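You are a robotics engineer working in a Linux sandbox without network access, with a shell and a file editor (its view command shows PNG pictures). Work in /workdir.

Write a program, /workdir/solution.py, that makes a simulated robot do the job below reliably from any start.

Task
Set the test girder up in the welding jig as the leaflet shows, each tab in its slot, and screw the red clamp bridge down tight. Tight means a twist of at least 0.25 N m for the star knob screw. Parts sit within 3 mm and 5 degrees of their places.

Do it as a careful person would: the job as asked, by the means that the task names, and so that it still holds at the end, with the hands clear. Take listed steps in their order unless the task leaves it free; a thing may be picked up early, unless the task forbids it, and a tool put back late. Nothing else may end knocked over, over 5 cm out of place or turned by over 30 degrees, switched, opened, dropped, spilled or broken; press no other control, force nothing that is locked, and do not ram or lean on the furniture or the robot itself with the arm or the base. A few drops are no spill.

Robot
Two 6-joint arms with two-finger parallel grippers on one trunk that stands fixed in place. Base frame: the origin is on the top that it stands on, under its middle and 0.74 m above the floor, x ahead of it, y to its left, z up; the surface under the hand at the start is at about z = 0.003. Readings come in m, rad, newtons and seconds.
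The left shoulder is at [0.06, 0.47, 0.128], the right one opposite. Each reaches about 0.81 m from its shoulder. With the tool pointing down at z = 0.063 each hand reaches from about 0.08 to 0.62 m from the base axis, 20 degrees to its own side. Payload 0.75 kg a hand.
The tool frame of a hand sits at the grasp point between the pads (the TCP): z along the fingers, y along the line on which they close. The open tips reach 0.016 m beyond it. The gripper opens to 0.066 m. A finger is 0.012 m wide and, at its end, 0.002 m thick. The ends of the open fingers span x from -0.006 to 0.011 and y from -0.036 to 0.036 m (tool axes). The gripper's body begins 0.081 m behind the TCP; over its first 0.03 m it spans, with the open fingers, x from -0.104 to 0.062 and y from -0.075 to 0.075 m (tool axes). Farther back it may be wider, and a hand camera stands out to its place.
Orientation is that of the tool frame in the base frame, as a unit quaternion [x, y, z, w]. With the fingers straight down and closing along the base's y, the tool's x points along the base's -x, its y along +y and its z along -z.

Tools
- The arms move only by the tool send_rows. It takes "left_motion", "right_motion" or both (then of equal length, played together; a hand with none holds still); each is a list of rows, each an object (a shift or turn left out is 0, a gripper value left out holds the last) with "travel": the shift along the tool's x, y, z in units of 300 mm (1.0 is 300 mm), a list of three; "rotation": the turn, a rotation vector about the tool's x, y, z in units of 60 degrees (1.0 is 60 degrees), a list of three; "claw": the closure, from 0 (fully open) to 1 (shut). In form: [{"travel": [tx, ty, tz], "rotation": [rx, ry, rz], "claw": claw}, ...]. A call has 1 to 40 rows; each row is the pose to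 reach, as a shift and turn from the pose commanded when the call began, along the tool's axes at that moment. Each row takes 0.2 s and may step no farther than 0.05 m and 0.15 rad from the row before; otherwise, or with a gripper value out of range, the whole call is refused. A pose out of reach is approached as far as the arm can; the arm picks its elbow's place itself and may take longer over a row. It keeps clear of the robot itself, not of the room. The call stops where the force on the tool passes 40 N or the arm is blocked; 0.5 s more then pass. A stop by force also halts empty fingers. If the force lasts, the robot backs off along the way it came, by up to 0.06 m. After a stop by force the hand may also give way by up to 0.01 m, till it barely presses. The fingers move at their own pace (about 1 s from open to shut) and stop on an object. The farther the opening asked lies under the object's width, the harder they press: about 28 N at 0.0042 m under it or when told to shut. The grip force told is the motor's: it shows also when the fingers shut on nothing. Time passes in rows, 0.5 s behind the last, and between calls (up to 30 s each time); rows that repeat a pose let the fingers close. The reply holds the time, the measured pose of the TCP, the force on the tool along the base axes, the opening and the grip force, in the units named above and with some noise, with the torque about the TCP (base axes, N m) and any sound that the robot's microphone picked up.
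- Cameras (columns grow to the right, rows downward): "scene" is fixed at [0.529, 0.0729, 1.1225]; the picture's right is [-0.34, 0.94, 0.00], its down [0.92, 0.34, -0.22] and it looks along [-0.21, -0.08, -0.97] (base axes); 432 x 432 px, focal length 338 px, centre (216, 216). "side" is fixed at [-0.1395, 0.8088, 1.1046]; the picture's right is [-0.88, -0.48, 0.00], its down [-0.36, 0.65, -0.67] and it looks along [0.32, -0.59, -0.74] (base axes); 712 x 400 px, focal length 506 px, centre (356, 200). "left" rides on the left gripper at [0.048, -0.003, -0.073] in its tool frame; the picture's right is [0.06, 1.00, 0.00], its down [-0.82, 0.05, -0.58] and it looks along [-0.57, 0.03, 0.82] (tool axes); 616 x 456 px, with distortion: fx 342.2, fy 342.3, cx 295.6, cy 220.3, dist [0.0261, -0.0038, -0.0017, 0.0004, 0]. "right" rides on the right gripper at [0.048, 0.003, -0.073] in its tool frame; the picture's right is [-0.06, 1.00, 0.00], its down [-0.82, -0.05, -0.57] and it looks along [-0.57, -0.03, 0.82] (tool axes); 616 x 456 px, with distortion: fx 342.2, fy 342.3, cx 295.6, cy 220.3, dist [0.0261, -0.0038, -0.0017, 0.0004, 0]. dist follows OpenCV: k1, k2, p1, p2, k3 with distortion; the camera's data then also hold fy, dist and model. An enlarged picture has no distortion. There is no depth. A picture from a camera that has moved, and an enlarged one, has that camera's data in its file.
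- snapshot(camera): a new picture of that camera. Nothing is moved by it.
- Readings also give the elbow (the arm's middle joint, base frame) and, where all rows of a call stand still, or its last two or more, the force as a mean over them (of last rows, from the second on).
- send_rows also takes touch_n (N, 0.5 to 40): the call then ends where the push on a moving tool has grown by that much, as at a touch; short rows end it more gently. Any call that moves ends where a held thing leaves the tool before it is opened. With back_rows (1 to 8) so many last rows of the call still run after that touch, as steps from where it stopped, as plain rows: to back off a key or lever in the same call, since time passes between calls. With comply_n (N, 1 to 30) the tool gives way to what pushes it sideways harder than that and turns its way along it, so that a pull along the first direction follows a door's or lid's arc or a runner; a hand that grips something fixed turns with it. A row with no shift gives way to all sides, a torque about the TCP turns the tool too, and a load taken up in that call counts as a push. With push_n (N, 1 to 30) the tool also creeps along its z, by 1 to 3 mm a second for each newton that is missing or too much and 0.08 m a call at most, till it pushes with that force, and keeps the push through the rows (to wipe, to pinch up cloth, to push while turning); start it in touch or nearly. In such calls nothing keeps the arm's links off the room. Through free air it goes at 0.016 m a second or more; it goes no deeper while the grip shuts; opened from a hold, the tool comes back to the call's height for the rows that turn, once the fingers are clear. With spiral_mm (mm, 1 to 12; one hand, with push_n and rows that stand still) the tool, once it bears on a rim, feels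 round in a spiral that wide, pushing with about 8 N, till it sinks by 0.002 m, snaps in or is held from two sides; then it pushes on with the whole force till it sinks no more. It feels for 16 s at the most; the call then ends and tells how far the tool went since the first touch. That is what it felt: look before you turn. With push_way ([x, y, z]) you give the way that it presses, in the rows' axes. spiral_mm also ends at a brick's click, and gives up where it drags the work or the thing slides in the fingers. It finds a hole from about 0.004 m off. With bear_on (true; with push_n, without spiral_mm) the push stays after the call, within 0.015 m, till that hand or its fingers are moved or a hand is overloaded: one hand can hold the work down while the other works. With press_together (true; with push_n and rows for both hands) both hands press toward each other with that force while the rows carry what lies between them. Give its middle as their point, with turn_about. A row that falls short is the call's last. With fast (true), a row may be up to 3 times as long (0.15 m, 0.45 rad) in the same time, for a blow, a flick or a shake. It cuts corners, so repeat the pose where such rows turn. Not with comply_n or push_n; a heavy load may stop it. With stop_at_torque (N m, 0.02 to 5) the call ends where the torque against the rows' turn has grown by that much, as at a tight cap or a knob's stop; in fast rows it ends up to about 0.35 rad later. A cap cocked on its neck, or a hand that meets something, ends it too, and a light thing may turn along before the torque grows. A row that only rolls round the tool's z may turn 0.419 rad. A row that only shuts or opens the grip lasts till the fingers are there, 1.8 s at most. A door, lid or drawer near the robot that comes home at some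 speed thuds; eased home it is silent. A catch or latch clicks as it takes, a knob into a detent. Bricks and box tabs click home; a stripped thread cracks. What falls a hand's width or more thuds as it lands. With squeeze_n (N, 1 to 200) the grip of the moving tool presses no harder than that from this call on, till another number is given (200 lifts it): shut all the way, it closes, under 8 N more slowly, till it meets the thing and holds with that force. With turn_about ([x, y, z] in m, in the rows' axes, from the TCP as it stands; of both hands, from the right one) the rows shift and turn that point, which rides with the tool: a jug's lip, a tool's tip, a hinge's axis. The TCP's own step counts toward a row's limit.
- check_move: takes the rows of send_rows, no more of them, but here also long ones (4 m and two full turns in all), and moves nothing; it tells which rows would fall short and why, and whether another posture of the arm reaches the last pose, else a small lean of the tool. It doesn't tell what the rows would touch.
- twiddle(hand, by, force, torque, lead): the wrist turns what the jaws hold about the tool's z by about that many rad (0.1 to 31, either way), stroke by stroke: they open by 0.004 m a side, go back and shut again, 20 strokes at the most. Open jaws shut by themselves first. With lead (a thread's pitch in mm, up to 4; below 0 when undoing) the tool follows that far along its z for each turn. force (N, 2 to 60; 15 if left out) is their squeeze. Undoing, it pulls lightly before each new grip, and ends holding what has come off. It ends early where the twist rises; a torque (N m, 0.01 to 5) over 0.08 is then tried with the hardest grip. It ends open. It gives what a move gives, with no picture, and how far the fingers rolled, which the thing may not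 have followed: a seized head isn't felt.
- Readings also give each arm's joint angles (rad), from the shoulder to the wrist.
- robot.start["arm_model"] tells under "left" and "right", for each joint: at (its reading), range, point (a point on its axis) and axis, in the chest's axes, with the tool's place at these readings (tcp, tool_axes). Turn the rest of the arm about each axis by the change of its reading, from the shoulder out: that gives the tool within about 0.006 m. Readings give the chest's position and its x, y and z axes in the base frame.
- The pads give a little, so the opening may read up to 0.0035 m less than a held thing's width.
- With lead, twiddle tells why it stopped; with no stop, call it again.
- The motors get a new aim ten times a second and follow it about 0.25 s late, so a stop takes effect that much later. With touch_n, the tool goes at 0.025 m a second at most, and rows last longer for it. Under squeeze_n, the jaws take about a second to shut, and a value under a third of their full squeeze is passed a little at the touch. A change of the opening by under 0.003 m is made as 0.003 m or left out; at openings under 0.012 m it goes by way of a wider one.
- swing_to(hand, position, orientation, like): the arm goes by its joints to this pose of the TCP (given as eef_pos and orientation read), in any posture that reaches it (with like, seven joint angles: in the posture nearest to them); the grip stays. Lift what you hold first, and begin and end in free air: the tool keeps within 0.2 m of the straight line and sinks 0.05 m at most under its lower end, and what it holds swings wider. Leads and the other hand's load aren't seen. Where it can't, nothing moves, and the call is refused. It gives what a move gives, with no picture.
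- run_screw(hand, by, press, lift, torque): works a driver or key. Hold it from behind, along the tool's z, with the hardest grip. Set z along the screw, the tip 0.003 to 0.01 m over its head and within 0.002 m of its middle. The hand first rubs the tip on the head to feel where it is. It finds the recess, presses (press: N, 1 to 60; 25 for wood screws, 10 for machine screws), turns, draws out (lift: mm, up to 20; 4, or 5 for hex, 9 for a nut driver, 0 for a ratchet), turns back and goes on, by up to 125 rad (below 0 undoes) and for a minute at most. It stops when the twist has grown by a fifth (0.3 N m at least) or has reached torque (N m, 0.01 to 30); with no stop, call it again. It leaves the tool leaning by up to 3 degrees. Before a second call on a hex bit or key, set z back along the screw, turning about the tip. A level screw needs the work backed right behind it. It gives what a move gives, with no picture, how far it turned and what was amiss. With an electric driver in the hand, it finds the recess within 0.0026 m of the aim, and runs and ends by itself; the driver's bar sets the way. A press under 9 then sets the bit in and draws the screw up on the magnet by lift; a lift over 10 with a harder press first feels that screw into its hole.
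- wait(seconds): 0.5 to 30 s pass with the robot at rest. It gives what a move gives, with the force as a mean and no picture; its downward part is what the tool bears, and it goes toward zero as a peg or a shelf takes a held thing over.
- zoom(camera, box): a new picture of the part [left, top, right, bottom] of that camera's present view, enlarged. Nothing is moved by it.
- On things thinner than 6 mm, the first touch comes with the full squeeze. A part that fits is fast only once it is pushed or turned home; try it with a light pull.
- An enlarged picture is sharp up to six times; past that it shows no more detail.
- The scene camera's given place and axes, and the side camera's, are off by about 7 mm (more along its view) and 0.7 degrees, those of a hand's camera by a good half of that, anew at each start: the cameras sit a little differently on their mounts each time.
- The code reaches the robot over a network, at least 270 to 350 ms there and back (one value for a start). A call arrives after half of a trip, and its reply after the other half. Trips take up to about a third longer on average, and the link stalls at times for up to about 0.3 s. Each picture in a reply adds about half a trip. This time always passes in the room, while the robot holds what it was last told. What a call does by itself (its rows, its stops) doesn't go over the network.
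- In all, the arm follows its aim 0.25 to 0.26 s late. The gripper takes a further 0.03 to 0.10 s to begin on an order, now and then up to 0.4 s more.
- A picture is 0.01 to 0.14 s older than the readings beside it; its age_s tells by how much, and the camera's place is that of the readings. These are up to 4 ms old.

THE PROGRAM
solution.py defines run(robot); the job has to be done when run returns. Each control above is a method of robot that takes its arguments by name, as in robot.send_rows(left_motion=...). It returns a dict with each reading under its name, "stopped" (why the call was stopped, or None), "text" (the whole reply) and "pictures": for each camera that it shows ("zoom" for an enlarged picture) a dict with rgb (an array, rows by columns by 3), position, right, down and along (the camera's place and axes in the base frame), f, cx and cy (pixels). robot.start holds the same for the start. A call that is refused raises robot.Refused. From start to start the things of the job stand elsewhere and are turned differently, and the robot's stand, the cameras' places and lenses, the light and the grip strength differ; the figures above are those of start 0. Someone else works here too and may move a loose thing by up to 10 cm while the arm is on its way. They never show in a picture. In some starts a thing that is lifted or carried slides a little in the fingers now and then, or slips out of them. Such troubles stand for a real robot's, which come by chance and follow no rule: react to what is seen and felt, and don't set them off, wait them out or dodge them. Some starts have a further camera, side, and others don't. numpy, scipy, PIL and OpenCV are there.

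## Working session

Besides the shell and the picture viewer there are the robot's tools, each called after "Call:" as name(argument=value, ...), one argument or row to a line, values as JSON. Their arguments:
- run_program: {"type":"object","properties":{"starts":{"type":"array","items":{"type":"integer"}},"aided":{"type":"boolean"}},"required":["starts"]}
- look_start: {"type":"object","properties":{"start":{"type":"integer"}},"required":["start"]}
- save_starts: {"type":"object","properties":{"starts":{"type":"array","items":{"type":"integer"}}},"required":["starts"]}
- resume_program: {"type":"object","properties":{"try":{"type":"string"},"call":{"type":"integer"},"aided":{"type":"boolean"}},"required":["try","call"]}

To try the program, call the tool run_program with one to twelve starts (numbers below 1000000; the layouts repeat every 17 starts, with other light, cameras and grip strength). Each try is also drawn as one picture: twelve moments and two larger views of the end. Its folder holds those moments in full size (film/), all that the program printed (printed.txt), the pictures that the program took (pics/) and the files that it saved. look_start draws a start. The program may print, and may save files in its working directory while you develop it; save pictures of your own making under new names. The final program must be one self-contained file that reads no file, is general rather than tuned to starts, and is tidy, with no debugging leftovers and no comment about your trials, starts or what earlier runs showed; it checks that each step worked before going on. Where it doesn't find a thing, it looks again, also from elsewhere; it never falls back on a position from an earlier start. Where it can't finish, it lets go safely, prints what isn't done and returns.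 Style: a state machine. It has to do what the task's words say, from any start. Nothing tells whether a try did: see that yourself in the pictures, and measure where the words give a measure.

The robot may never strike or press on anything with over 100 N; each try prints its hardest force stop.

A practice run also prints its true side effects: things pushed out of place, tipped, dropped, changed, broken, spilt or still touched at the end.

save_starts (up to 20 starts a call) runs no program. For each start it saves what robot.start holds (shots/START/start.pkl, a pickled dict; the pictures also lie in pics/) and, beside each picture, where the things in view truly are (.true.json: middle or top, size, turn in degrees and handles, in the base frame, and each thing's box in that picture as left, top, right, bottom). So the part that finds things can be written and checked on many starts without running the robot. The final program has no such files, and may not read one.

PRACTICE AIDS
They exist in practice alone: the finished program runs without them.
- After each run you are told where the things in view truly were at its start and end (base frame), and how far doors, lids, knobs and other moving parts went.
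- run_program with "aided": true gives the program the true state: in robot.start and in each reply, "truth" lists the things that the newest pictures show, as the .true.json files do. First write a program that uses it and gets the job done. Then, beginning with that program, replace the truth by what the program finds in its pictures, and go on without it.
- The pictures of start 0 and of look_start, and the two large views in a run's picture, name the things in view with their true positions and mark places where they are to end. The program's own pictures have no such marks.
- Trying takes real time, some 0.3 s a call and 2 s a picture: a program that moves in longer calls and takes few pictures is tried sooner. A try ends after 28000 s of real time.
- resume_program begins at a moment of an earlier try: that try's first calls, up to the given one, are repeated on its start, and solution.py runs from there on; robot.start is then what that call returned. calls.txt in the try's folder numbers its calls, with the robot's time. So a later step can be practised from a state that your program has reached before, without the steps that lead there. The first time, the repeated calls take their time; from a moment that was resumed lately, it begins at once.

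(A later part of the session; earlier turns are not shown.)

```bash
cd /workdir; cat src/e_arm.py
```

```text
from d_vision import *  # dev

# ---------------------------------------------------------------- one arm

OPEN = 66 * MM
STAGE = 6.5 * MM
PINCH = np.array([4, 0, 12]) * MM
WAIST_INWARD, WAIST_OUTWARD = 1.345, 1.13
# Standard deviations of what is unknown: joint offsets, sag, the base's shift and tilt, the camera's mount.
FAULTS = np.r_[np.array([3, 3, 3, 3, 3, 6, 0.2, 0.2, 0.4, 0.4]) * DEG, np.array([20, 20, 4]) * MM, 0.6 * DEG,
               0.6 * DEG, np.full(3, 1 * MM), np.full(3, 0.3 * DEG)]
# How far the command leads a joint that comes to rest going down, and going up; what each N m on the shoulder adds.
FRICTION = np.array([(-2.3, -12, -12, -2, -5.5, -2), (2.5, 10, 2, 3, 2, 2.3)]) * 1e-3
DROOP = np.array([(0, -4.6, 0, 0, 0, 0), (0, -2.3, 0, 0, 0, 0)]) * 1e-3


def fit_fingers(looks, eye, size):
    """The mean support for the fingers in some views, and the camera's pose in the tool's frame from a guess at it."""
    cov, supports = spread((3, 3, 7), 0.3, eye[:3, :3]) * size ** 2, []
    for view, fingers in looks:
        view.pose, view.blind = eye, []
        fit = align([view], fingers, [], view.eye, cov)
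        eye, cov = fit.unmoved(eye), fit.cov + spread(0.2, 0.03)
        supports.append(fit.support)
    return np.mean(supports), eye


class Arm:
    """Moves one arm, and learns where its camera and fingers truly are for given joint readings."""

    def __init__(self, robot, hand):
        self.robot, self.hand = robot, hand
        self.chain = Chain(robot.start["arm_model"][hand], np.array(robot.start["chest position"]))
        self.side = np.sign(self.chain.shoulder[1])
        self.footing = self.chain.shoulder * (1, 1, 0)
        self.foot = Body(ARM_BASE, pose(self.footing))
        self.limits = self.chain.range.copy()
        self.limits[0] = sorted((-self.side * WAIST_INWARD, self.side * WAIST_OUTWARD))
        self.limits[4, 0] = 0.12
        self.limits[2, 0] = self.chain.crook + 0.15
        self.sightings = []
        self.load = self.hold = self.first_hold = self.bearings = None
        self.read(robot.start)
        self.command, self.friction, self.heading, self.unsure = self.q, FRICTION.copy(), np.ones(6, int), 0.0
        self.lens = View(robot.start["pictures"][hand])
        self.mount = inv(read_pose(robot.start, hand)) @ self.lens.given
        self.eye = self.mount
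        self.believe(np.zeros(len(FAULTS)), np.diag(FAULTS ** 2))
        outward = rot(Z * self.side * 62 * DEG)
        self.rest = self.chain.inverse(pose(self.foot.place + outward @ (0.3, 0, 0.25), outward @ rot(Y * math.pi)))

    def read(self, reply):
        self.reading = list(reply[self.hand + "_joint angles"])
        q = self.chain.inverse(read_pose(reply, self.hand), self.chain.joints(self.reading))
        self.q = self.chain.joints(self.reading) if q is None else q
        self.width = reply[self.hand + "_gripper_width"]
        self.twist = -read_pose(reply, self.hand)[:3, 2] @ reply[self.hand + "_torque"]
        if self.load:
            self.load.pose = self.tool() @ self.hold

    # -- the learnt model

    def believe(self, faults, cov):
        self.faults, self.cov, self.bearings = faults, cov, None
        self.base = nudged(np.eye(4), np.r_[faults[10:15], 0], self.chain.shoulder)
        self.bracket = nudged(self.eye, faults[15:])
        self.foot.pose = pose(self.footing + faults[10:13] * (1, 1, 0))

    def weights(self, q):
        """The rough torque of gravity on the four middle joints."""
        upper, fore = self.chain.upper * math.sin(q[1] + self.chain.crook), self.chain.fore * math.sin(q[1] + q[2])
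        c, s, roll, pitch = math.cos(q[1] + q[2]), math.sin(q[1] + q[2]), q[3], q[4]
        hand = 0.81 * (c * math.cos(roll) * math.sin(pitch) + s * math.cos(pitch))
        return np.array([20 * upper + 12.5 * fore + hand, 12.5 * fore + hand,
                         -0.81 * s * math.sin(roll) * math.sin(pitch),
                         0.81 * (c * math.sin(pitch) + s * math.cos(roll) * math.cos(pitch))])

    def offsets(self, q):
        return self.faults[:6] + np.r_[0, self.faults[6:10] * self.weights(q), 0]

    def camera(self, q):
        return self.base @ self.chain.forward(q + self.offsets(q)) @ self.bracket

    def tool(self, q=None):
        return self.camera(self.q if q is None else q) @ inv(self.eye)

    def slopes(self, q):
        """How the camera's pose changes with each of the faults."""
        flange, points, axes = self.chain.frames(q + self.offsets(q))
        flange, points, axes = self.base @ flange, apply(self.base, points), axes @ self.base[:3, :3].T
        eye = apply(flange, self.bracket[:3, 3])
        joints = np.vstack([np.cross(axes, eye - points).T, axes.T])
        tilts = np.vstack([np.cross([X, Y], eye - self.chain.shoulder).T, np.eye(3)[:, :2]])
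        return np.hstack([joints, joints[:, 1:5] * self.weights(q), np.eye(6)[:, :3], tilts,
                          np.kron(np.eye(2), flange[:3, :3])])

    def doubt(self, q):
        """The covariance of the camera's pose."""
        slopes = self.slopes(q)
        return slopes @ self.cov @ slopes.T + (spread(1.5, 0.4) if self.load else spread(0.6, 0.15))

    def trim(self, view):
        """Make the model agree, hereabouts, with a view whose pose has been found from a fixture."""
        self.base = view.pose @ inv(self.camera(view.q)) @ self.base
        view.blind[:2] = self.fingers(self.tool(view.q), self.width)
        if self.load:
            self.load.pose = self.tool(view.q) @ self.hold

    def untrim(self):
        self.believe(self.faults, self.cov)

    def learn(self, view, cov):
        """Take in a view whose pose has been found from a fixture."""
        self.untrim()
        self.sightings.append((view.q, view.pose, np.linalg.inv(cov + spread(0.25, 0.06))))
        for _ in range(3 if len(self.sightings) < 6 else 1):
            firmness, pull = np.diag(FAULTS ** -2), -self.faults / FAULTS ** 2
            for q, seen, weight in self.sightings:
                slopes, miss = self.slopes(q), gap(self.camera(q), seen)
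                weight = weight / max(1.0, miss @ weight @ miss / 40) if len(self.sightings) > 5 else weight
                firmness = firmness + slopes.T @ weight @ slopes
                pull = pull + slopes.T @ weight @ miss
            cov = np.linalg.inv(firmness)
            self.believe(self.faults + cov @ pull, cov)

    def learn_fingers(self):
        """Find from their outline where the fingers lie before the camera; returns whether that worked."""
        looks = []
        for width in (12 * MM, 36 * MM, OPEN):
            self.spread_fingers(width)
            looks.append((self.look(), self.fingers(np.eye(4), self.width)))
        support, eye = max((fit_fingers(looks[first:] + looks[:first], self.mount, size)
                            for first in range(3) for size in (1, 2)), key=lambda entry: entry[0])
        if support > 0.72:
            self.eye = eye
            self.untrim()
        return support > 0.72

    def solve(self, tool, margin=0.06, exact=True):
        """The joint readings that bring the true tool to a pose, or None."""
        q = self.chain.inverse(inv(self.base) @ tool @ self.eye @ inv(self.bracket))
        if q is None:
            return None
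        q = q - (self.offsets(q - self.faults[:6]) if exact else self.faults[:6])
        q[5] = wrap(q[5])
        return q if self.margin(q) >= margin else None

    def margin(self, q):
        return float(min((q - self.limits[:, 0]).min(), (self.limits[:, 1] - q).min()))

    def joints_for(self, tool):
        q = self.solve(tool, 0.0)
        if q is None:
            raise Trouble(f"a pose is out of the {self.hand} arm's reach")
        return q

    # -- its bodies

    @staticmethod
    def fingers(tool, width):
        return [Body(shape, tool @ pose(Y * side * width / 2)) for side, shape in FINGERS.items()]

    def links(self, q):
        """The tool's pose, and the palm, the forearm and the upper arm."""
        flange, points, axes = self.chain.frames(q + self.offsets(q))
        tool = self.base @ flange @ self.bracket @ inv(self.eye)
        limbs = [Body(shape, self.base @ pose(points[i], axes_from(axes[1], points[i + 1] - points[i])))
                 for shape, i in ((FOREARM, 2), (UPPER_ARM, 1))]
        return tool, [Body(PALM, tool)] + limbs

    def bodies(self, q=None, width=None):
        tool, links = self.links(self.q if q is None else q)
        return self.fingers(tool, self.width if width is None else width) + links

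    def guarded(self, q, width):
        """Whether the robot, going by its readings, would find the hand too near to the arm's foot."""
        tool = self.chain.forward(q)
        if norm(tool[:3, 3] - self.footing) > 0.3:
            return False
        hand = self.fingers(tool, width) + [Body(PALM, tool)]
        points = np.vstack([apply(body.pose, body.shape.cloud) for body in hand])
        return (np.linalg.norm((points - self.footing)[points[:, 2] < GUARD_HEIGHT, :2], axis=1) < GUARD_RADIUS).any()

    # -- its camera

    def look(self, target=None, size=0.1):
        """A view of the hand's camera; with a target, enlarged to about that size round it."""
        self.lens.pose = self.camera(self.q)
        frame = np.array([self.lens.width, self.lens.height])
        share = 1 if target is None else max(0.2, size * self.lens.focal[1] / norm(target - self.lens.eye) / frame[1])
        if share > 0.85:
            picture = self.robot.snapshot(camera=self.hand)["pictures"][self.hand]
        else:
            corner = np.clip(self.lens.project(target) - frame * share / 2, 0, frame * (1 - share))
            box = [int(v) for v in np.r_[corner, corner + frame * share]]
            picture = self.robot.zoom(camera=self.hand, box=box)["pictures"]["zoom"]
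        view = View(picture)
        q = self.chain.inverse(view.given @ inv(self.mount), self.q)
        view.q = self.q if q is None else q
        view.pose, view.cov = self.camera(view.q), self.doubt(view.q)
        view.blind = self.fingers(view.pose @ inv(self.eye), self.width)
        return view

    # -- its moves

    def send(self, commands, claw=None, **options):
        """Play rows that lead through commanded joint angles; returns why they were cut short, if they were."""
        reply = None
        for first in range(0, len(commands), 40):
            back = inv(self.chain.forward(self.command))
            steps = [back @ self.chain.forward(q) for q in commands[first:first + 40]]
            rows = [{"travel": (step[:3, 3] / 0.3).tolist(), "rotation": (rotvec(step[:3, :3]) / (60 * DEG)).tolist(),
                     **({} if claw is None else {"claw": claw})} for step in steps]
            reply = self.robot.send_rows(**{self.hand + "_motion": rows}, **options)
            self.command = commands[first + len(rows) - 1]
            self.read(reply)
            cut = reply["stopped"] or ("out of reach" in reply["text"] and "out of reach")
            if cut or "push_n" in options:
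                self.sync()
                return cut or None
        return None

    def leads(self, q):
        """How far the command has to lead each joint, going down and going up."""
        return self.friction + DROOP * self.weights(q)[0]

    def aim(self, q):
        return q + self.leads(q)[self.heading, range(6)]

    def sync(self):
        """Give the robot a whole command for where the arm is; rows only tell it changes."""
        self.command = self.q + self.leads(self.q).mean(0)
        at = self.chain.forward(self.command)
        with contextlib.suppress(self.robot.Refused):
            self.read(self.robot.swing_to(hand=self.hand, position=at[:3, 3].tolist(), like=self.reading,
                                          orientation=Rotation.from_matrix(at[:3, :3]).as_quat().tolist()))

    def relax(self):
        """Stop pressing on whatever the tool touches."""
        self.send([self.q + self.leads(self.q).mean(0)] * 2)

    def play(self, commands):
        cut = self.send(commands + commands[-1:])
        if cut:
            raise Trouble(f"the {self.hand} arm stopped: {cut}")

    def follow(self, waypoints, stride=0.04, last_stride=None):
        """Go through joint waypoints, with each command ahead of its joint by that joint's friction."""
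        before, commands = self.heading.copy(), [self.command]
        here, turned, last = self.q, self.q, np.zeros(6)
        for q in waypoints:
            heading = np.where(np.abs(q - here) > 7e-4, q > here, self.heading).astype(int)
            turned = np.where(heading != self.heading, here, turned)
            self.heading = heading
            if last.any() and unit(last) @ unit(q - here) < 0.8:
                commands.append(commands[-1])
            for share in (0.15, 1):
                commands += self.between(commands[-1], self.aim(here + (q - here) * share),
                                         last_stride if last_stride and q is waypoints[-1] else stride)
            self.unsure += 1.5 * norm(q - here)
            here, last = q, q - here
        self.play(commands[1:])
        self.learn_friction(before, (self.q - turned) * (2 * self.heading - 1) > 1e-3)

    def learn_friction(self, before, moved):
        ahead, behind = (self.heading, range(6)), (1 - self.heading, range(6))
        self.unsure /= self.unsure + 1
        surprise = self.command - self.aim(self.q)
        surprise *= np.maximum(self.unsure, 1 - 5e-3 / np.maximum(np.abs(surprise), 1e-6)) * np.where(moved, 1, 0.7)
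        self.friction[ahead] += surprise
        self.friction[behind] += surprise * np.where(self.heading == before, 0.7, 0.3)
        self.friction += (FRICTION - self.friction) * 0.08
        band = np.maximum(self.friction[1] - self.friction[0], 0.5 * np.ptp(FRICTION, axis=0))
        self.friction[behind] = self.friction[ahead] + band * (1 - 2 * self.heading)

    def between(self, a, b, stride):
        count = 1
        while True:
            steps = [a + (b - a) * k / count for k in range(count + 1)]
            poses = [self.chain.forward(q) for q in steps]
            worst = max(max(norm(g[:3]) / stride, norm(g[3:]) / 0.13) for g in map(gap, poses, poses[1:]))
            if worst <= 1:
                return steps[1:]
            count = max(count + 1, int(count * worst))

    def line(self, *tools):
        """Joint waypoints along straight lines from where the tool is through the given poses."""
        out, here = [], self.tool()
        for tool in tools:
            step = gap(here, tool)
            count = int(max(norm(step[:3]) / 0.03, norm(step[3:]) / 0.15)) + 1
            out += [self.joints_for(blend(here, tool, k / count)) for k in range(1, count + 1)]
            here = tool
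        if np.abs(np.diff([self.q] + out, axis=0)).max() > 1.2:
            raise Trouble(f"the {self.hand} wrist would have to turn over")
        return out

    def miss(self, tool, way, points):
        """How far points that ride with the tool are from where that pose would have them: across a way, and along."""
        miss = apply(self.tool(), points) - apply(tool, points)
        return np.linalg.norm(np.cross(miss, way), axis=1).max(), float((miss @ way).mean())

    def reach(self, tool, within, stride=0.012):
        """Go straight to a pose, and on toward it while the tool stays short."""
        for _ in range(3):
            self.follow(self.line(tool), stride)
            if norm(self.tool()[:3, 3] - tool[:3, 3]) < within:
                break

    def poise(self, tool, way, points, within, back=10 * MM):
        """Come to a pose exactly: slowly, and with every joint last moving as it will on the way ahead."""
        q = self.joints_for(tool)
        behind = shifted(tool, -way * back)
        lean = self.joints_for(behind) - q
        lean = np.sign(lean + 1e-4) * np.maximum(np.abs(lean), np.array([3, 7, 5, 3, 4, 3]) * 1e-3)
        for _ in range(3):
            self.follow(self.line(behind)[:-1] + [q + lean, q + 0.75 * lean, q], 0.008, max(1.1 * MM, within))
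            across, along = self.miss(tool, way, points)
            if across < within and abs(along) < 2.5 * MM:
                break

    def advance(self, tool, way, beyond, firmness=1.0):
        """Go on to a pose and a little beyond, in stages so short that a blocked tool presses only lightly.

        Returns how far the tool stays short of the pose.
        """
        short = (tool[:3, 3] - self.tool()[:3, 3]) @ way
        while True:
            q = self.joints_for(shifted(tool, -way * max(short - firmness * STAGE, -beyond)))
            self.play(self.between(self.command, self.aim(q), 1.6 * MM))
            before, short = short, (tool[:3, 3] - self.tool()[:3, 3]) @ way
            if before - firmness * STAGE <= -beyond or before - short < 0.25 * STAGE or short < 0.5 * MM - beyond:
                return short

    def spread_fingers(self, width):
        self.send([self.command], claw=float(np.clip(1 - width / OPEN, 0, 1)))

    def take(self, part, hold):
        """Note that the fingers hold a part, whose pose in the tool's frame is `hold`; or none."""
        self.load, self.hold, self.first_hold, self.bearings = part, hold, hold, None
        self.unsure += 3

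    def press(self, force, **options):
        """Push what is held straight down."""
        return self.send([self.command] * 3, push_n=force, push_way=(-self.tool()[2, :3]).tolist(), **options)

    def roll(self, to, pace=0.4, **options):
        """Turn the last joint alone to an angle; returns why that was cut short, if it was."""
        start = self.command
        count = int(abs(to - start[5]) / pace) + 1
        commands = [np.r_[start[:5], roll] for roll in [*np.linspace(start[5], to, count + 1)[1:], to]]
        batch = min(40, int(3 / pace))
        for first in range(0, count + 1, batch):
            cut = self.send(commands[first:first + batch], **options)
            if cut:
                return cut
        return None

    def slides(self, odds):
        """Guesses at the held part's pose: as it was, slid and turned between the pads, pushed up, or as first taken.

        The pads keep it square to them, so what it seems to be askew is halved each time.
        """
        tool, part = self.tool(), self.load
        pinch, first = apply(tool, PINCH), part.kind.twin_near(part.pose @ inv(self.hold) @ self.first_hold, part.pose)
        slid = gap(pose(pinch), part.pose @ inv(first) @ pose(pinch)).reshape(2, 3) @ tool[:3, :3]
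        at = nudged(first, (slid * [(1, 0.5, 1), (0.5, 1, 0.5)] @ tool[:3, :3].T).ravel(), pinch)

        def play(scale):
            slide = spread((3 * scale, 0.3, 3 * scale), np.array([0.3, 5, 0.3]) * scale + (0.6, 0, 0.6), tool[:3, :3])
            return part.spinless(repivot(slide, pinch, part.spot)) + part.loose(0.3, 0.3)

        guesses = [(at, play(0.25), 0), (at, play(1.2), odds), (shifted(at, Z * 7 * MM), play(1.2), odds + 2),
                   (at, play(3), odds + 5)]
        return guesses + [(first, play(0.4), 2)] * (norm(gap(first, at) * (1, 1, 1, 0.04, 0.04, 0.04)) > 2.5 * MM)

    def swings(self):
        """Guesses at the held part's pose if it has swung far round between the pads."""
        tool, (at, cov, _) = self.tool(), self.slides(0)[3]
        return [(nudged(at, np.r_[0, 0, 0, tool[:3, 1] * turn * DEG], apply(tool, PINCH)), cov, 0)
                for turn in (-30, 30, -60, 60, -90, 90)]
```

```bash
cd /workdir; cat src/h_crew.py
```

```text
from g_plan import *  # dev

# ---------------------------------------------------------------- both arms in the room

CEILING = Body(boxes(((-300, 900), (-900, 900), (0, 130)), grain=400), np.eye(4))
PATCH = Shape(PLAIN, 10)
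PATCH.box((-55, 55), (-55, 55), (20, 40))
PATCH.done(60)


class Crew:
    """Gets the arms about and looks at things."""

    def __init__(self, robot):
        self.robot = robot
        self.arms = [Arm(robot, hand) for hand in HANDS]
        self.world = World([arm.foot for arm in self.arms])
        self.scene, self.last_seen = None, {}

    def other(self, arm):
        return self.arms[arm is self.arms[0]]

    def obstacles(self, arm):
        return self.world.bodies(arm.load) + self.other(arm).bodies()

    def travel(self, arm, q):
        """Bring an arm to joint readings; the other one goes to rest if it is in the way."""
        if np.abs(arm.q - q).max() < 0.02:
            return
        other = self.other(arm)
        keep = (25 if min(len(a.sightings) for a in self.arms) > 3 else 55) * MM
        path = route(arm, q, self.obstacles(arm), keep)
        if not path and not other.load and q is not arm.rest:
            self.travel(other, other.rest)
        path = path or route(arm, q, self.obstacles(arm), keep) or route(arm, q, self.obstacles(arm), keep / 2)
        if not path:
            raise Trouble(f"there is no free way for the {arm.hand} arm")
        arm.untrim()
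        arm.follow(path, 0.03 if arm.load else 0.04)

    def make_way(self, arm, joints):
        """Send the other arm to rest if it is empty and near any of these postures."""
        other = self.other(arm)
        there = [body for q in joints for body in arm.bodies(q)]
        if not other.load and clearance(other, other.q, there, 45 * MM) < 45 * MM:
            self.travel(other, other.rest)

    def scene_view(self):
        """A sharp view of the whole table from the fixed camera, with the arms out of the way."""
        for arm in self.arms:
            self.travel(arm, arm.rest)
        whole = self.robot.snapshot(camera="scene")["pictures"]["scene"]
        view, tiles = View(whole), []
        half = min(view.width, view.height) // 6
        for x, y in itertools.product((0.1, 0.45), (-0.55, -0.2, 0.15, 0.5)):
            centre = np.clip(view.project(np.array([x, y, 0.0])), half, (view.width - half, view.height - half))
            box = [int(v) for v in np.r_[centre - half, centre + half]]
            tiles.append(self.robot.zoom(camera="scene", box=box)["pictures"]["zoom"])
        self.scene = self.from_afar(mosaic(whole, tiles, 3))
        return self.scene

    def from_afar(self, view):
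        view.cov = spread((7, 7, 12), 0.7, view.pose[:3, :3])
        view.blind = [body for arm in self.arms for body in arm.bodies()]
        return view

    def overviews(self):
        """Views of the whole table, from one camera after another."""
        yield self.scene_view()
        yield self.scene_view()
        if "side" in self.robot.start["pictures"]:
            yield self.from_afar(View(self.robot.snapshot(camera="side")["pictures"]["side"]))
        for arm in self.arms:
            q = arm.solve(pose((0.3, arm.side * 0.2, 0.38), rot(Y * 150 * DEG)))
            if q is not None:
                self.travel(arm, q)
                yield arm.look()

    def sight(self, arm, target, size=None):
        """A hand's view, with its pose and the arm's model corrected by the fixture nearest to the target.

        An empty hand that has not moved since it took its bearings from the jig keeps them. It takes none from the
        bridge while the other hand holds a screw.
        """
        view = arm.look(target if size else None, size)
        view.blind += self.other(arm).bodies()
        if arm.bearings and np.abs(arm.bearings[0] - view.q).max() < 4e-4:
            view.cov = arm.bearings[1]
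            return view
        world, below = self.world, [np.r_[target[:2], 5 * MM]]
        fixtures = sorted(world.fixtures, key=lambda body: body.shape.distance(apply(inv(body.pose), below), 1))
        if np.trace(view.cov[:3, :3]) > (8 * MM) ** 2:
            fixtures = fixtures[:1]
            self.place_by_rings(view)
        loose = [BRIDGE for part in world.parts if part is self.other(arm).load and part.kind is SCREW]
        for fixture in fixtures:
            if world.anchor(view, fixture, *loose):
                if not arm.load:
                    arm.learn(view, view.cov + spread(0.8, 0.2) * (fixture is not world.jig))
                if not arm.load and fixture is world.jig:
                    arm.bearings = view.q, view.cov
                break
        arm.trim(view)
        return view

    def place_by_rings(self, view):
        jig = self.world.jig
        pairs = ring_pairs(view, jig.pose)
        if pairs:
            fit = fit_points(view, apply(jig.pose, pairs[0]), pairs[1], view.eye, view.cov)
            view.pose, view.cov = fit.unmoved(view.pose), 4 * fit.cov + spread(1, 0.3)

    def look_at(self, arm, subject, merit, distances, elevations, obstacles=(), stay=True):
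        """Bring a hand's camera to the best place from which it sees the subject; returns whether there is one."""
        options = outlooks(arm, subject.middle, distances, elevations) + [arm.q] * stay
        q = vantage(arm, options, merit, subject, self.obstacles(arm) + list(obstacles), 35 * MM)
        if q is not None:
            self.travel(arm, q)
            if arm.width < OPEN - 4 * MM:
                arm.spread_fingers(OPEN)
        return q is not None

    def nearest_arms(self, point):
        return sorted(self.arms, key=lambda arm: norm(point - arm.chain.shoulder))

    def surround(self, point):
        """Views of a place from three sides."""
        place, views = Body(PATCH, pose(point * (1, 1, 0))), []

        def merit(q):
            way = arm.camera(q)[:3, 3] - place.middle
            apart = min([angle(way, view.eye - place.middle) for view in views] + [1.0])
            return (apart > 0.4) * apart ** 3 * math.exp(-0.4 * norm((q - arm.q) * LEVERS) - 0.3 * abs(q[3]))

        for arm in np.repeat(self.nearest_arms(point), 3):
            if len(views) < 3 and self.look_at(arm, place, merit, (0.27, 0.33), (40, 55), stay=False):
                views.append(self.sight(arm, place.middle, 0.25))
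        return views

    def examine(self, part, pick=None):
        """Find a part again from near by, if possible near the stance that picks it; returns whether it is there."""
        arms = [pick.arm, self.other(pick.arm)] if pick else self.nearest_arms(part.spot)
        faces, seen = unit(1 / part.shape.half), False

        def merit(q):
            broadside = min(1.0, np.abs(unit(arm.camera(q)[:3, 3] - part.spot) @ part.pose[:3, :3]) @ faces / 0.5)
            effort = 0.7 * norm((q - near) * LEVERS) + 0.3 * abs(q[5] - near[5]) + 0.5 * abs(q[3])
            return broadside ** 2 * math.exp(-effort)

        for arm in () if part.doubtful and part.shape.paint == PLAIN else arms:
            near = pick.q if pick and arm is pick.arm else arm.q
            if self.look_at(arm, part, merit, (0.24, 0.3), (40, 55, 70)):
                seen = self.world.review(self.sight(arm, part.spot), part)
                break
        if not seen or (part.propped and part.shape.paint != PLAIN):
            seen = self.world.refind(self.surround(part.spot), part, 0.13) or seen
        if not seen:
            self.forget(part)
        part.doubtful = False
        return part in self.world.parts

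    def forget(self, part):
        self.world.parts.remove(part)
        if not part.doubtful:
            self.last_seen[part.kind] = part.spot

    def settle_doubts(self):
        for part in [part for part in self.world.parts if part.doubtful]:
            self.examine(part)

    def seek(self, kind):
        """Look for a missing part round the place where one of its kind was last, and then all over the table."""
        spot = self.last_seen.get(kind)
        if spot is not None and self.world.missing(kind):
            self.world.parts += self.world.find(self.surround(spot), kind, spot, 0.13, 1)
        self.sweep([kind], spot)

    def watch(self, arm, subject, postures):
        """Bring the other hand's camera to where it sees the subject from the side on which the fingers close."""
        observer, closing = self.other(arm), arm.tool(postures[0])[:3, 1]
        own = unit(subject.middle - arm.camera(postures[0])[:3, 3])
        toe = apply(subject.pose, subject.toes).mean(0, keepdims=True)
        hiders = [part for part in self.world.parts if part.seat and arm.load.kind is SCREW]

        def merit(q):
            eye = observer.camera(q)[:3, 3]
            ray = subject.middle - eye
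            aspect = 0.3 * norm(np.cross(own, unit(ray))) ** 2 + (closing @ unit(ray)) ** 2
            effort = 0.25 * norm((q - observer.q) * LEVERS) + 0.1 * abs(q[3]) + 0.15 * (q is not observer.q)
            hidden = any(part.hides(eye, toe, 3 * MM)[0] for part in hiders)
            return aspect / max(norm(ray), 0.26) * math.exp(-effort - 2 * hidden)

        self.look_at(observer, subject, merit, (0.26, 0.33, 0.42), (25, 38, 52),
                     [body for q in postures for body in arm.bodies(q)])

    def sweep(self, kinds, hint):
        """Search the table with the hands' cameras until no part of these kinds is missing, the likely places first."""
        world = self.world
        across = world.jig.place[1] + np.arange(-0.55, 0.56, 0.05)
        cells = np.array(list(itertools.product(np.arange(0, 0.71, 0.05), across, [35 * MM])))
        weight = 1.0 + 4 * ~self.scene.sees(cells, world.bodies())
        for fixture in world.fixtures:
            weight += 3 * fixture.hides(self.scene.eye, cells * (1, 1, 0))
        for body in world.stand + [world.leaflet] * bool(world.leaflet):
            weight *= ~body.hides(body.middle + Z, cells * (1, 1, 0.3))
        if world.block:
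            weight *= 1 + 4 * (np.linalg.norm(cells - world.block.middle, axis=1) < 0.4)
        if hint is not None:
            weight *= 1 + 50 * np.exp(-np.linalg.norm((cells - hint)[:, :2], axis=1) / 0.08)
        apart = np.linalg.norm(cells[:, None] - cells, axis=2)
        while weight.any() and any(map(world.missing, kinds)):
            cell = (np.exp(-(apart / 0.09) ** 2) @ weight * (weight > 0)).argmax()
            for arm in self.nearest_arms(cells[cell]):
                if self.look_at(arm, Body(DISC.shape, pose(cells[cell])),
                                lambda q: math.exp(-0.5 * norm((q - arm.q) * LEVERS) - 0.5 * abs(q[3])),
                                (0.3, 0.36), (50, 70), stay=False):
                    view = self.sight(arm, cells[cell])
                    world.find_missing(view, cells[cell], 0.22)
                    weight[view.sees(cells, world.bodies()) & (apart[cell] < 0.17)] = 0
                    self.settle_doubts()
                    break
            weight[apart[cell] < 0.06] = 0

    def calibrate(self, arm):
        """Learn an arm's faults from views of the jig, each taken where its camera's pose is least known."""
        for roll in (0, 1.2, -1.2):
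            self.travel(arm, np.r_[arm.rest[:5], roll])
            if arm.learn_fingers():
                break
        else:
            raise Trouble(f"the {arm.hand} camera does not make out its fingers")
        jig, views = self.world.jig, []
        options = outlooks(arm, jig.place, (0.27, 0.36), (45, 65, 85), (0, 60, 120, 180, 240, 300))
        options = [q for q in options if room(arm.bodies(q)[:3], [CEILING], 30 * MM) >= 30 * MM]
        noise = np.linalg.inv(spread(1, 0.3))

        def merit(q):
            if not arm.sightings:
                return math.exp(-abs(q[3]) - 0.2 * abs(q[5])) * arm.camera(q)[2, 3]
            return np.linalg.slogdet(np.eye(6) + arm.doubt(q) @ noise)[1] * math.exp(-0.1 * norm((q - arm.q) * LEVERS))

        for _ in range(12):
            q = vantage(arm, options, merit, jig, self.obstacles(arm), 60 * MM)
            if q is None or len(arm.sightings) >= 6:
                break
            options = [option for option in options if np.abs(option - q).max() > 0.25]
            self.travel(arm, q)
            known = len(arm.sightings)
            view = self.sight(arm, jig.place)
            views += [view] * (len(arm.sightings) > known)
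        if len(views) < 4:
            raise Trouble(f"the {arm.hand} camera does not make out the jig")
        return views
```

View /workdir/runs/040_start311/film.png

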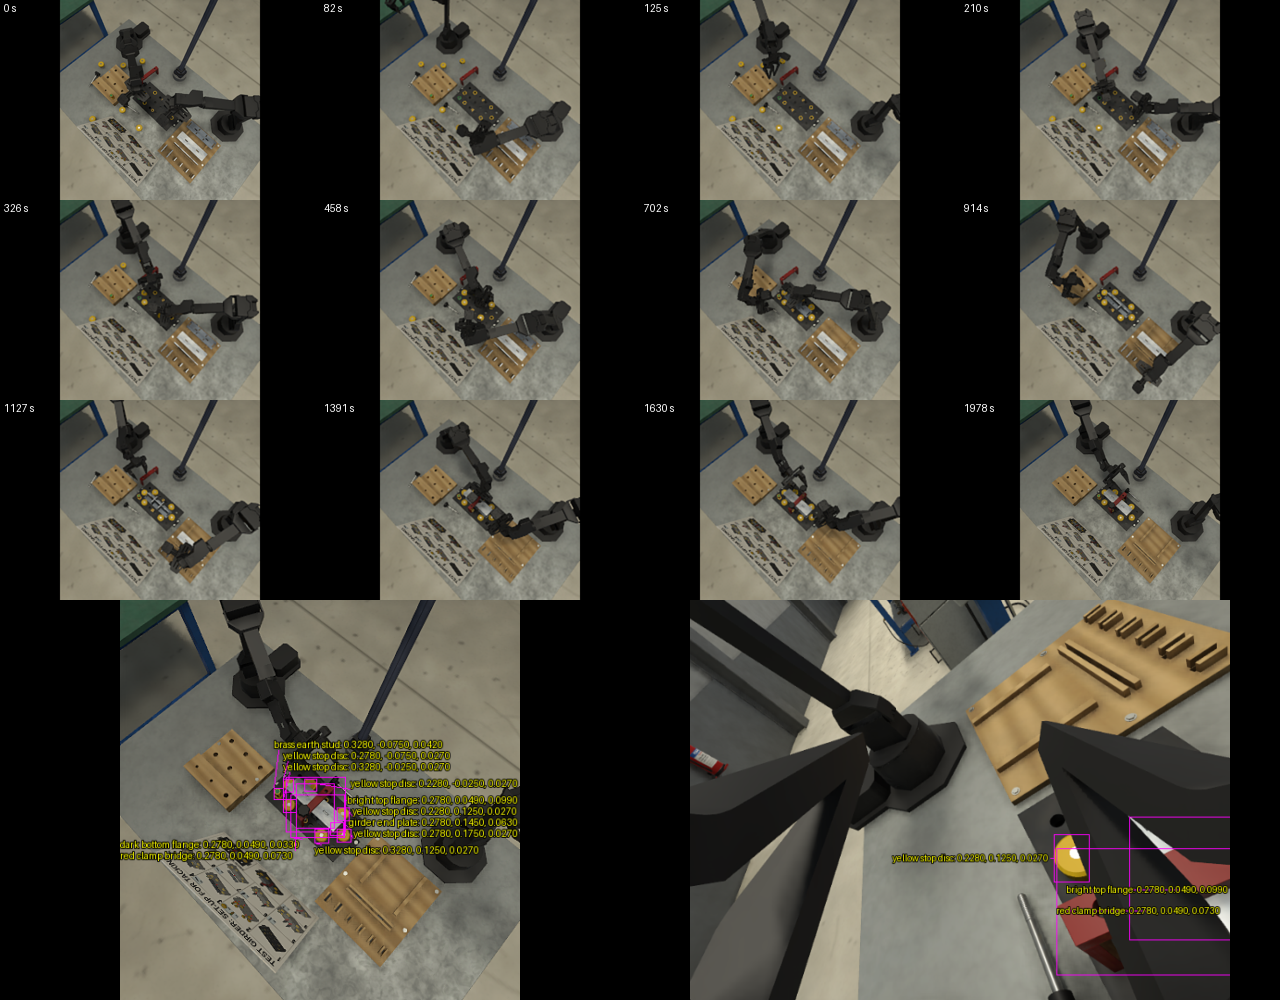

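```bash
cd /workdir; awk 'NR>=740' runs/040_start311/calls.txt | cut -c1-230; ls runs/040_start311/pics | tail -60 | tr '\n' ' '; cat dev/pc.py
```

```text
740 1590.8 s send_rows
741 1592.6 s send_rows
742 1594.5 s send_rows
743 1596.4 s send_rows
744 1596.8 s snapshot
745 1607.0 s send_rows
746 1608.4 s send_rows
747 1610.5 s send_rows
748 1610.9 s zoom
749 1611.6 s snapshot
750 1616.9 s send_rows
751 1622.0 s send_rows
752 1622.4 s zoom
753 1623.0 s snapshot
754 1629.7 s send_rows
755 1630.1 s zoom
756 1630.8 s snapshot
757 1637.6 s send_rows
758 1642.7 s send_rows
759 1647.8 s send_rows
760 1648.1 s zoom
761 1648.8 s snapshot
762 1652.8 s send_rows
763 1654.7 s send_rows
764 1655.0 s zoom
765 1655.7 s snapshot
766 1662.0 s send_rows
767 1662.3 s snapshot
768 1663.0 s snapshot
769 1669.3 s send_rows
770 1674.3 s send_rows
771 1679.4 s send_rows
772 1679.8 s zoom
773 1680.5 s snapshot
774 1687.2 s send_rows
775 1687.5 s zoom
776 1688.2 s snapshot
777 1695.0 s send_rows
778 1700.1 s send_rows
779 1700.5 s zoom
780 1701.1 s snapshot
781 1704.9 s send_rows
782 1706.9 s send_rows
783 1724.0 s send_rows
784 1725.1 s swing_to
785 1725.4 s zoom
786 1726.1 s snapshot
787 1731.2 s send_rows
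788 1731.6 s snapshot
789 1732.2 s snapshot
790 1738.7 s send_rows
791 1739.0 s zoom
792 1739.6 s snapshot
793 1746.6 s send_rows
794 1751.6 s send_rows
795 1752.0 s zoom
796 1752.7 s snapshot
797 1756.8 s send_rows
798 1758.9 s send_rows
799 1775.9 s send_rows
800 1777.0 s swing_to
801 1777.3 s zoom
802 1777.9 s snapshot
803 1783.4 s send_rows
804 1783.7 s snapshot
805 1784.3 s snapshot
806 1790.8 s send_rows
807 1795.9 s send_rows
808 1800.9 s send_rows
809 1801.3 s zoom
810 1802.0 s snapshot
811 1809.1 s send_rows
812 1814.2 s send_rows
813 1819.2 s send_rows
814 1819.6 s zoom
815 1820.2 s snapshot
816 1827.4 s send_rows
817 1834.5 s send_rows
818 1841.8 s send_rows
819 1842.1 s snapshot
820 1842.8 s snapshot
821 1848.7 s wait
822 1855.1 s send_rows
823 1857.3 s wait
824 1858.9 s send_rows
825 1860.0 s swing_to
826 1861.2 s send_rows
827 1863.1 s wait
828 1864.3 s send_rows
829 1869.8 s send_rows
830 1870.1 s zoom
831 1874.1 s send_rows
832 1874.5 s zoom
833 1877.4 s send_rows
834 1877.7 s zoom
835 1900.3 s wait
836 1908.9 s wait
837 1917.7 s wait
838 1925.8 s wait
839 1934.8 s wait
840 1943.7 s wait
841 1954.4 s wait
842 1962.5 s wait
843 1971.3 s wait
844 1977.6 s send_rows
824_right.json 824_right.png 826_left.json 826_left.png 827_right.json 827_right.png 831_zoom.json 831_zoom.png 832_right.json 832_right.png 834_zoom.json 834_zoom.png 835_right.json 835_right.png 838_zoom.json 838_zoom.png 839_right.json 839_right.png 845_zoom.json 845_zoom.png 846_right.json 846_right.png 848_left.json 848_left.png 849_right.json 849_right.png 851_zoom.json 851_zoom.png 852_right.json 852_right.png 855_zoom.json 855_zoom.png 856_right.json 856_right.png 861_zoom.json 861_zoom.png 862_right.json 862_right.png 864_left.json 864_left.png 865_right.json 865_right.png 869_zoom.json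 869_zoom.png 870_right.json 870_right.png 875_zoom.json 875_zoom.png 876_right.json 876_right.png 880_left.json 880_left.png 881_right.json 881_right.png 891_zoom.json 891_zoom.png 893_zoom.json 893_zoom.png 895_zoom.json 895_zoom.png """pc.py run cols size from to step : pictures by call number"""
import sys,glob,os,cv2,numpy as np
run,cols,size=sys.argv[1],int(sys.argv[2]),int(sys.argv[3])
L=[l.split() for l in open(f'/workdir/runs/{run}/calls.txt')]
calls=[(int(l[0]),l[1]) for l in L if l[-1] in('snapshot','zoom')]
fs=sorted([f for f in glob.glob(f'/workdir/runs/{run}/pics/*.png') if not os.path.basename(f).startswith('000')],key=lambda f:int(os.path.basename(f).split('_')[0]))
fs=fs[-len(calls):]
if sys.argv[4]=='list': sel=[i for i,(c,t) in enumerate(calls) if str(c) in sys.argv[5:]]
else:
    a,b,st=map(int,sys.argv[4:7]); sel=[i for i,(c,t) in enumerate(calls) if a<=c<=b][::st]
ims=[]
for i in sel:
    im=cv2.imread(fs[i]); im=(np.clip(im/255,0,1)**0.7*255).astype(np.uint8)
    s=min(size/im.shape[1],size*0.75/im.shape[0]); im=cv2.resize(im,None,fx=s,fy=s,interpolation=cv2.INTER_AREA)
    out=np.zeros((int(size*0.75)+1,size,3),np.uint8); out[:im.shape[0],:im.shape[1]]=im
    cv2.putText(out,f'{calls[i][0]} {calls[i][1]}s '+os.path.basename(fs[i])[:-4].split('_')[1],(3,14),0,0.45,(0,255,255),1); ims.append(out)
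while len(ims)%cols: ims.append(ims[0]*0)
cv2.imwrite('/tmp/s.png',np.vstack([np.hstack(ims[i:i+cols]) for i in range(0,len(ims),cols)]))
print(len(sel))
```

```bash
cd /workdir; python dev/pc.py 040_start311 6 320 744 844 1
```

```text
40
```

View /tmp/s.png

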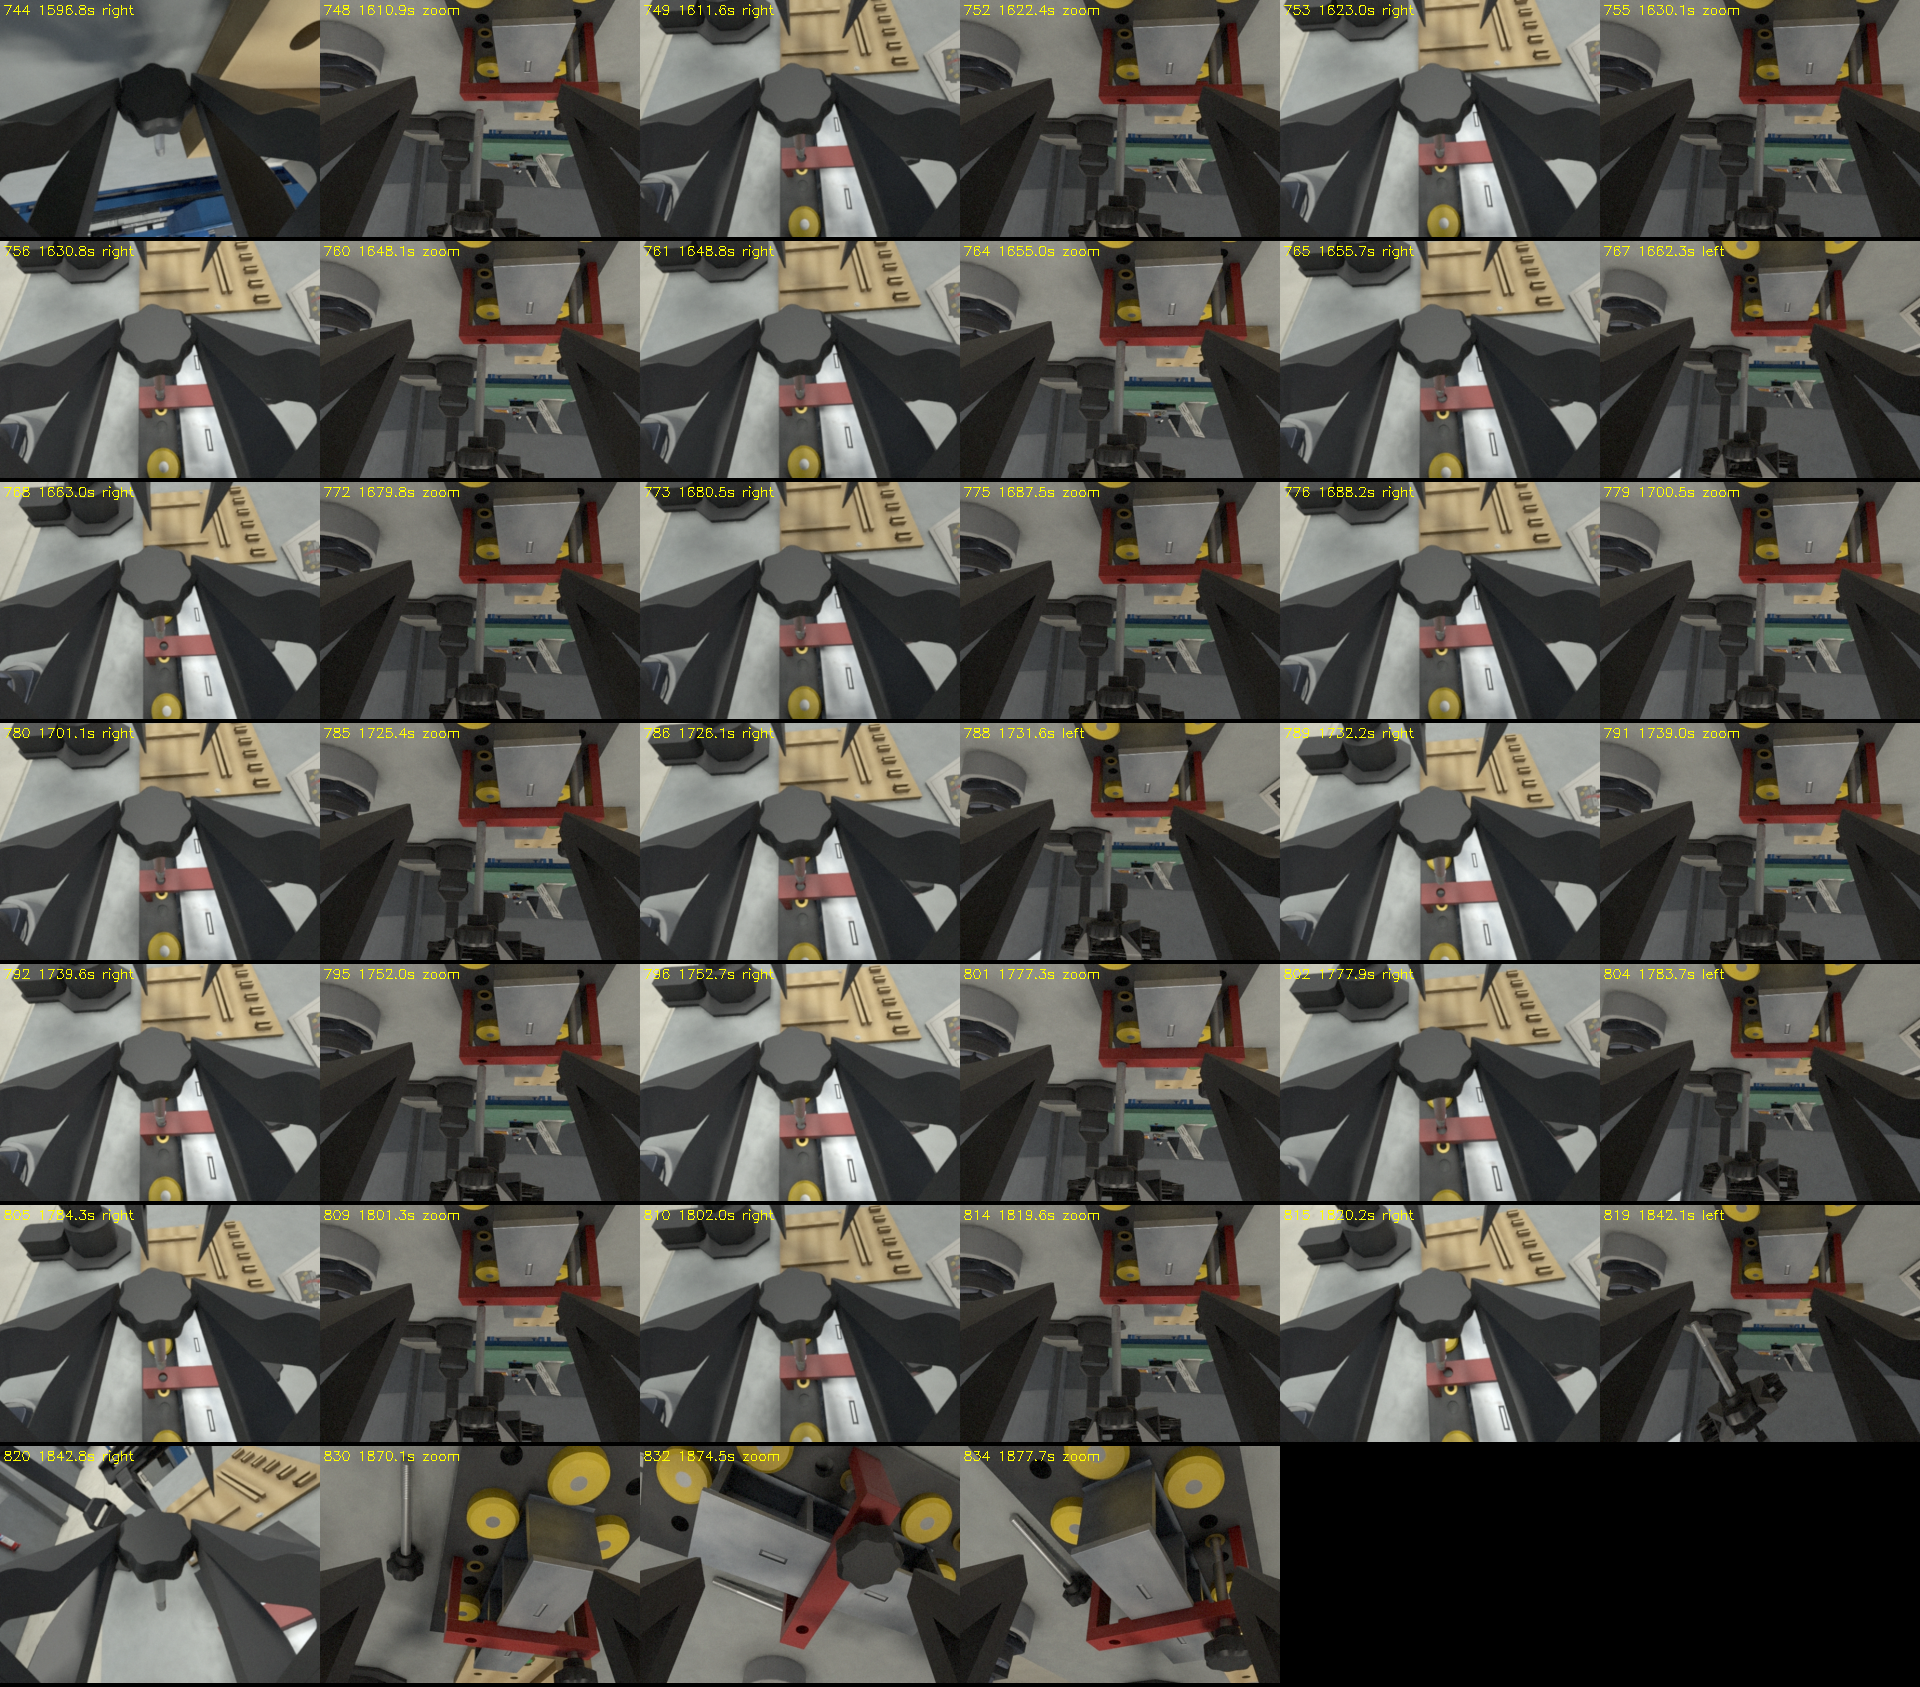

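```bash
cd /workdir; python dev/pc.py 040_start311 3 616 list 760 761 765 809 810 815 814 801 802
```

```text
9
```

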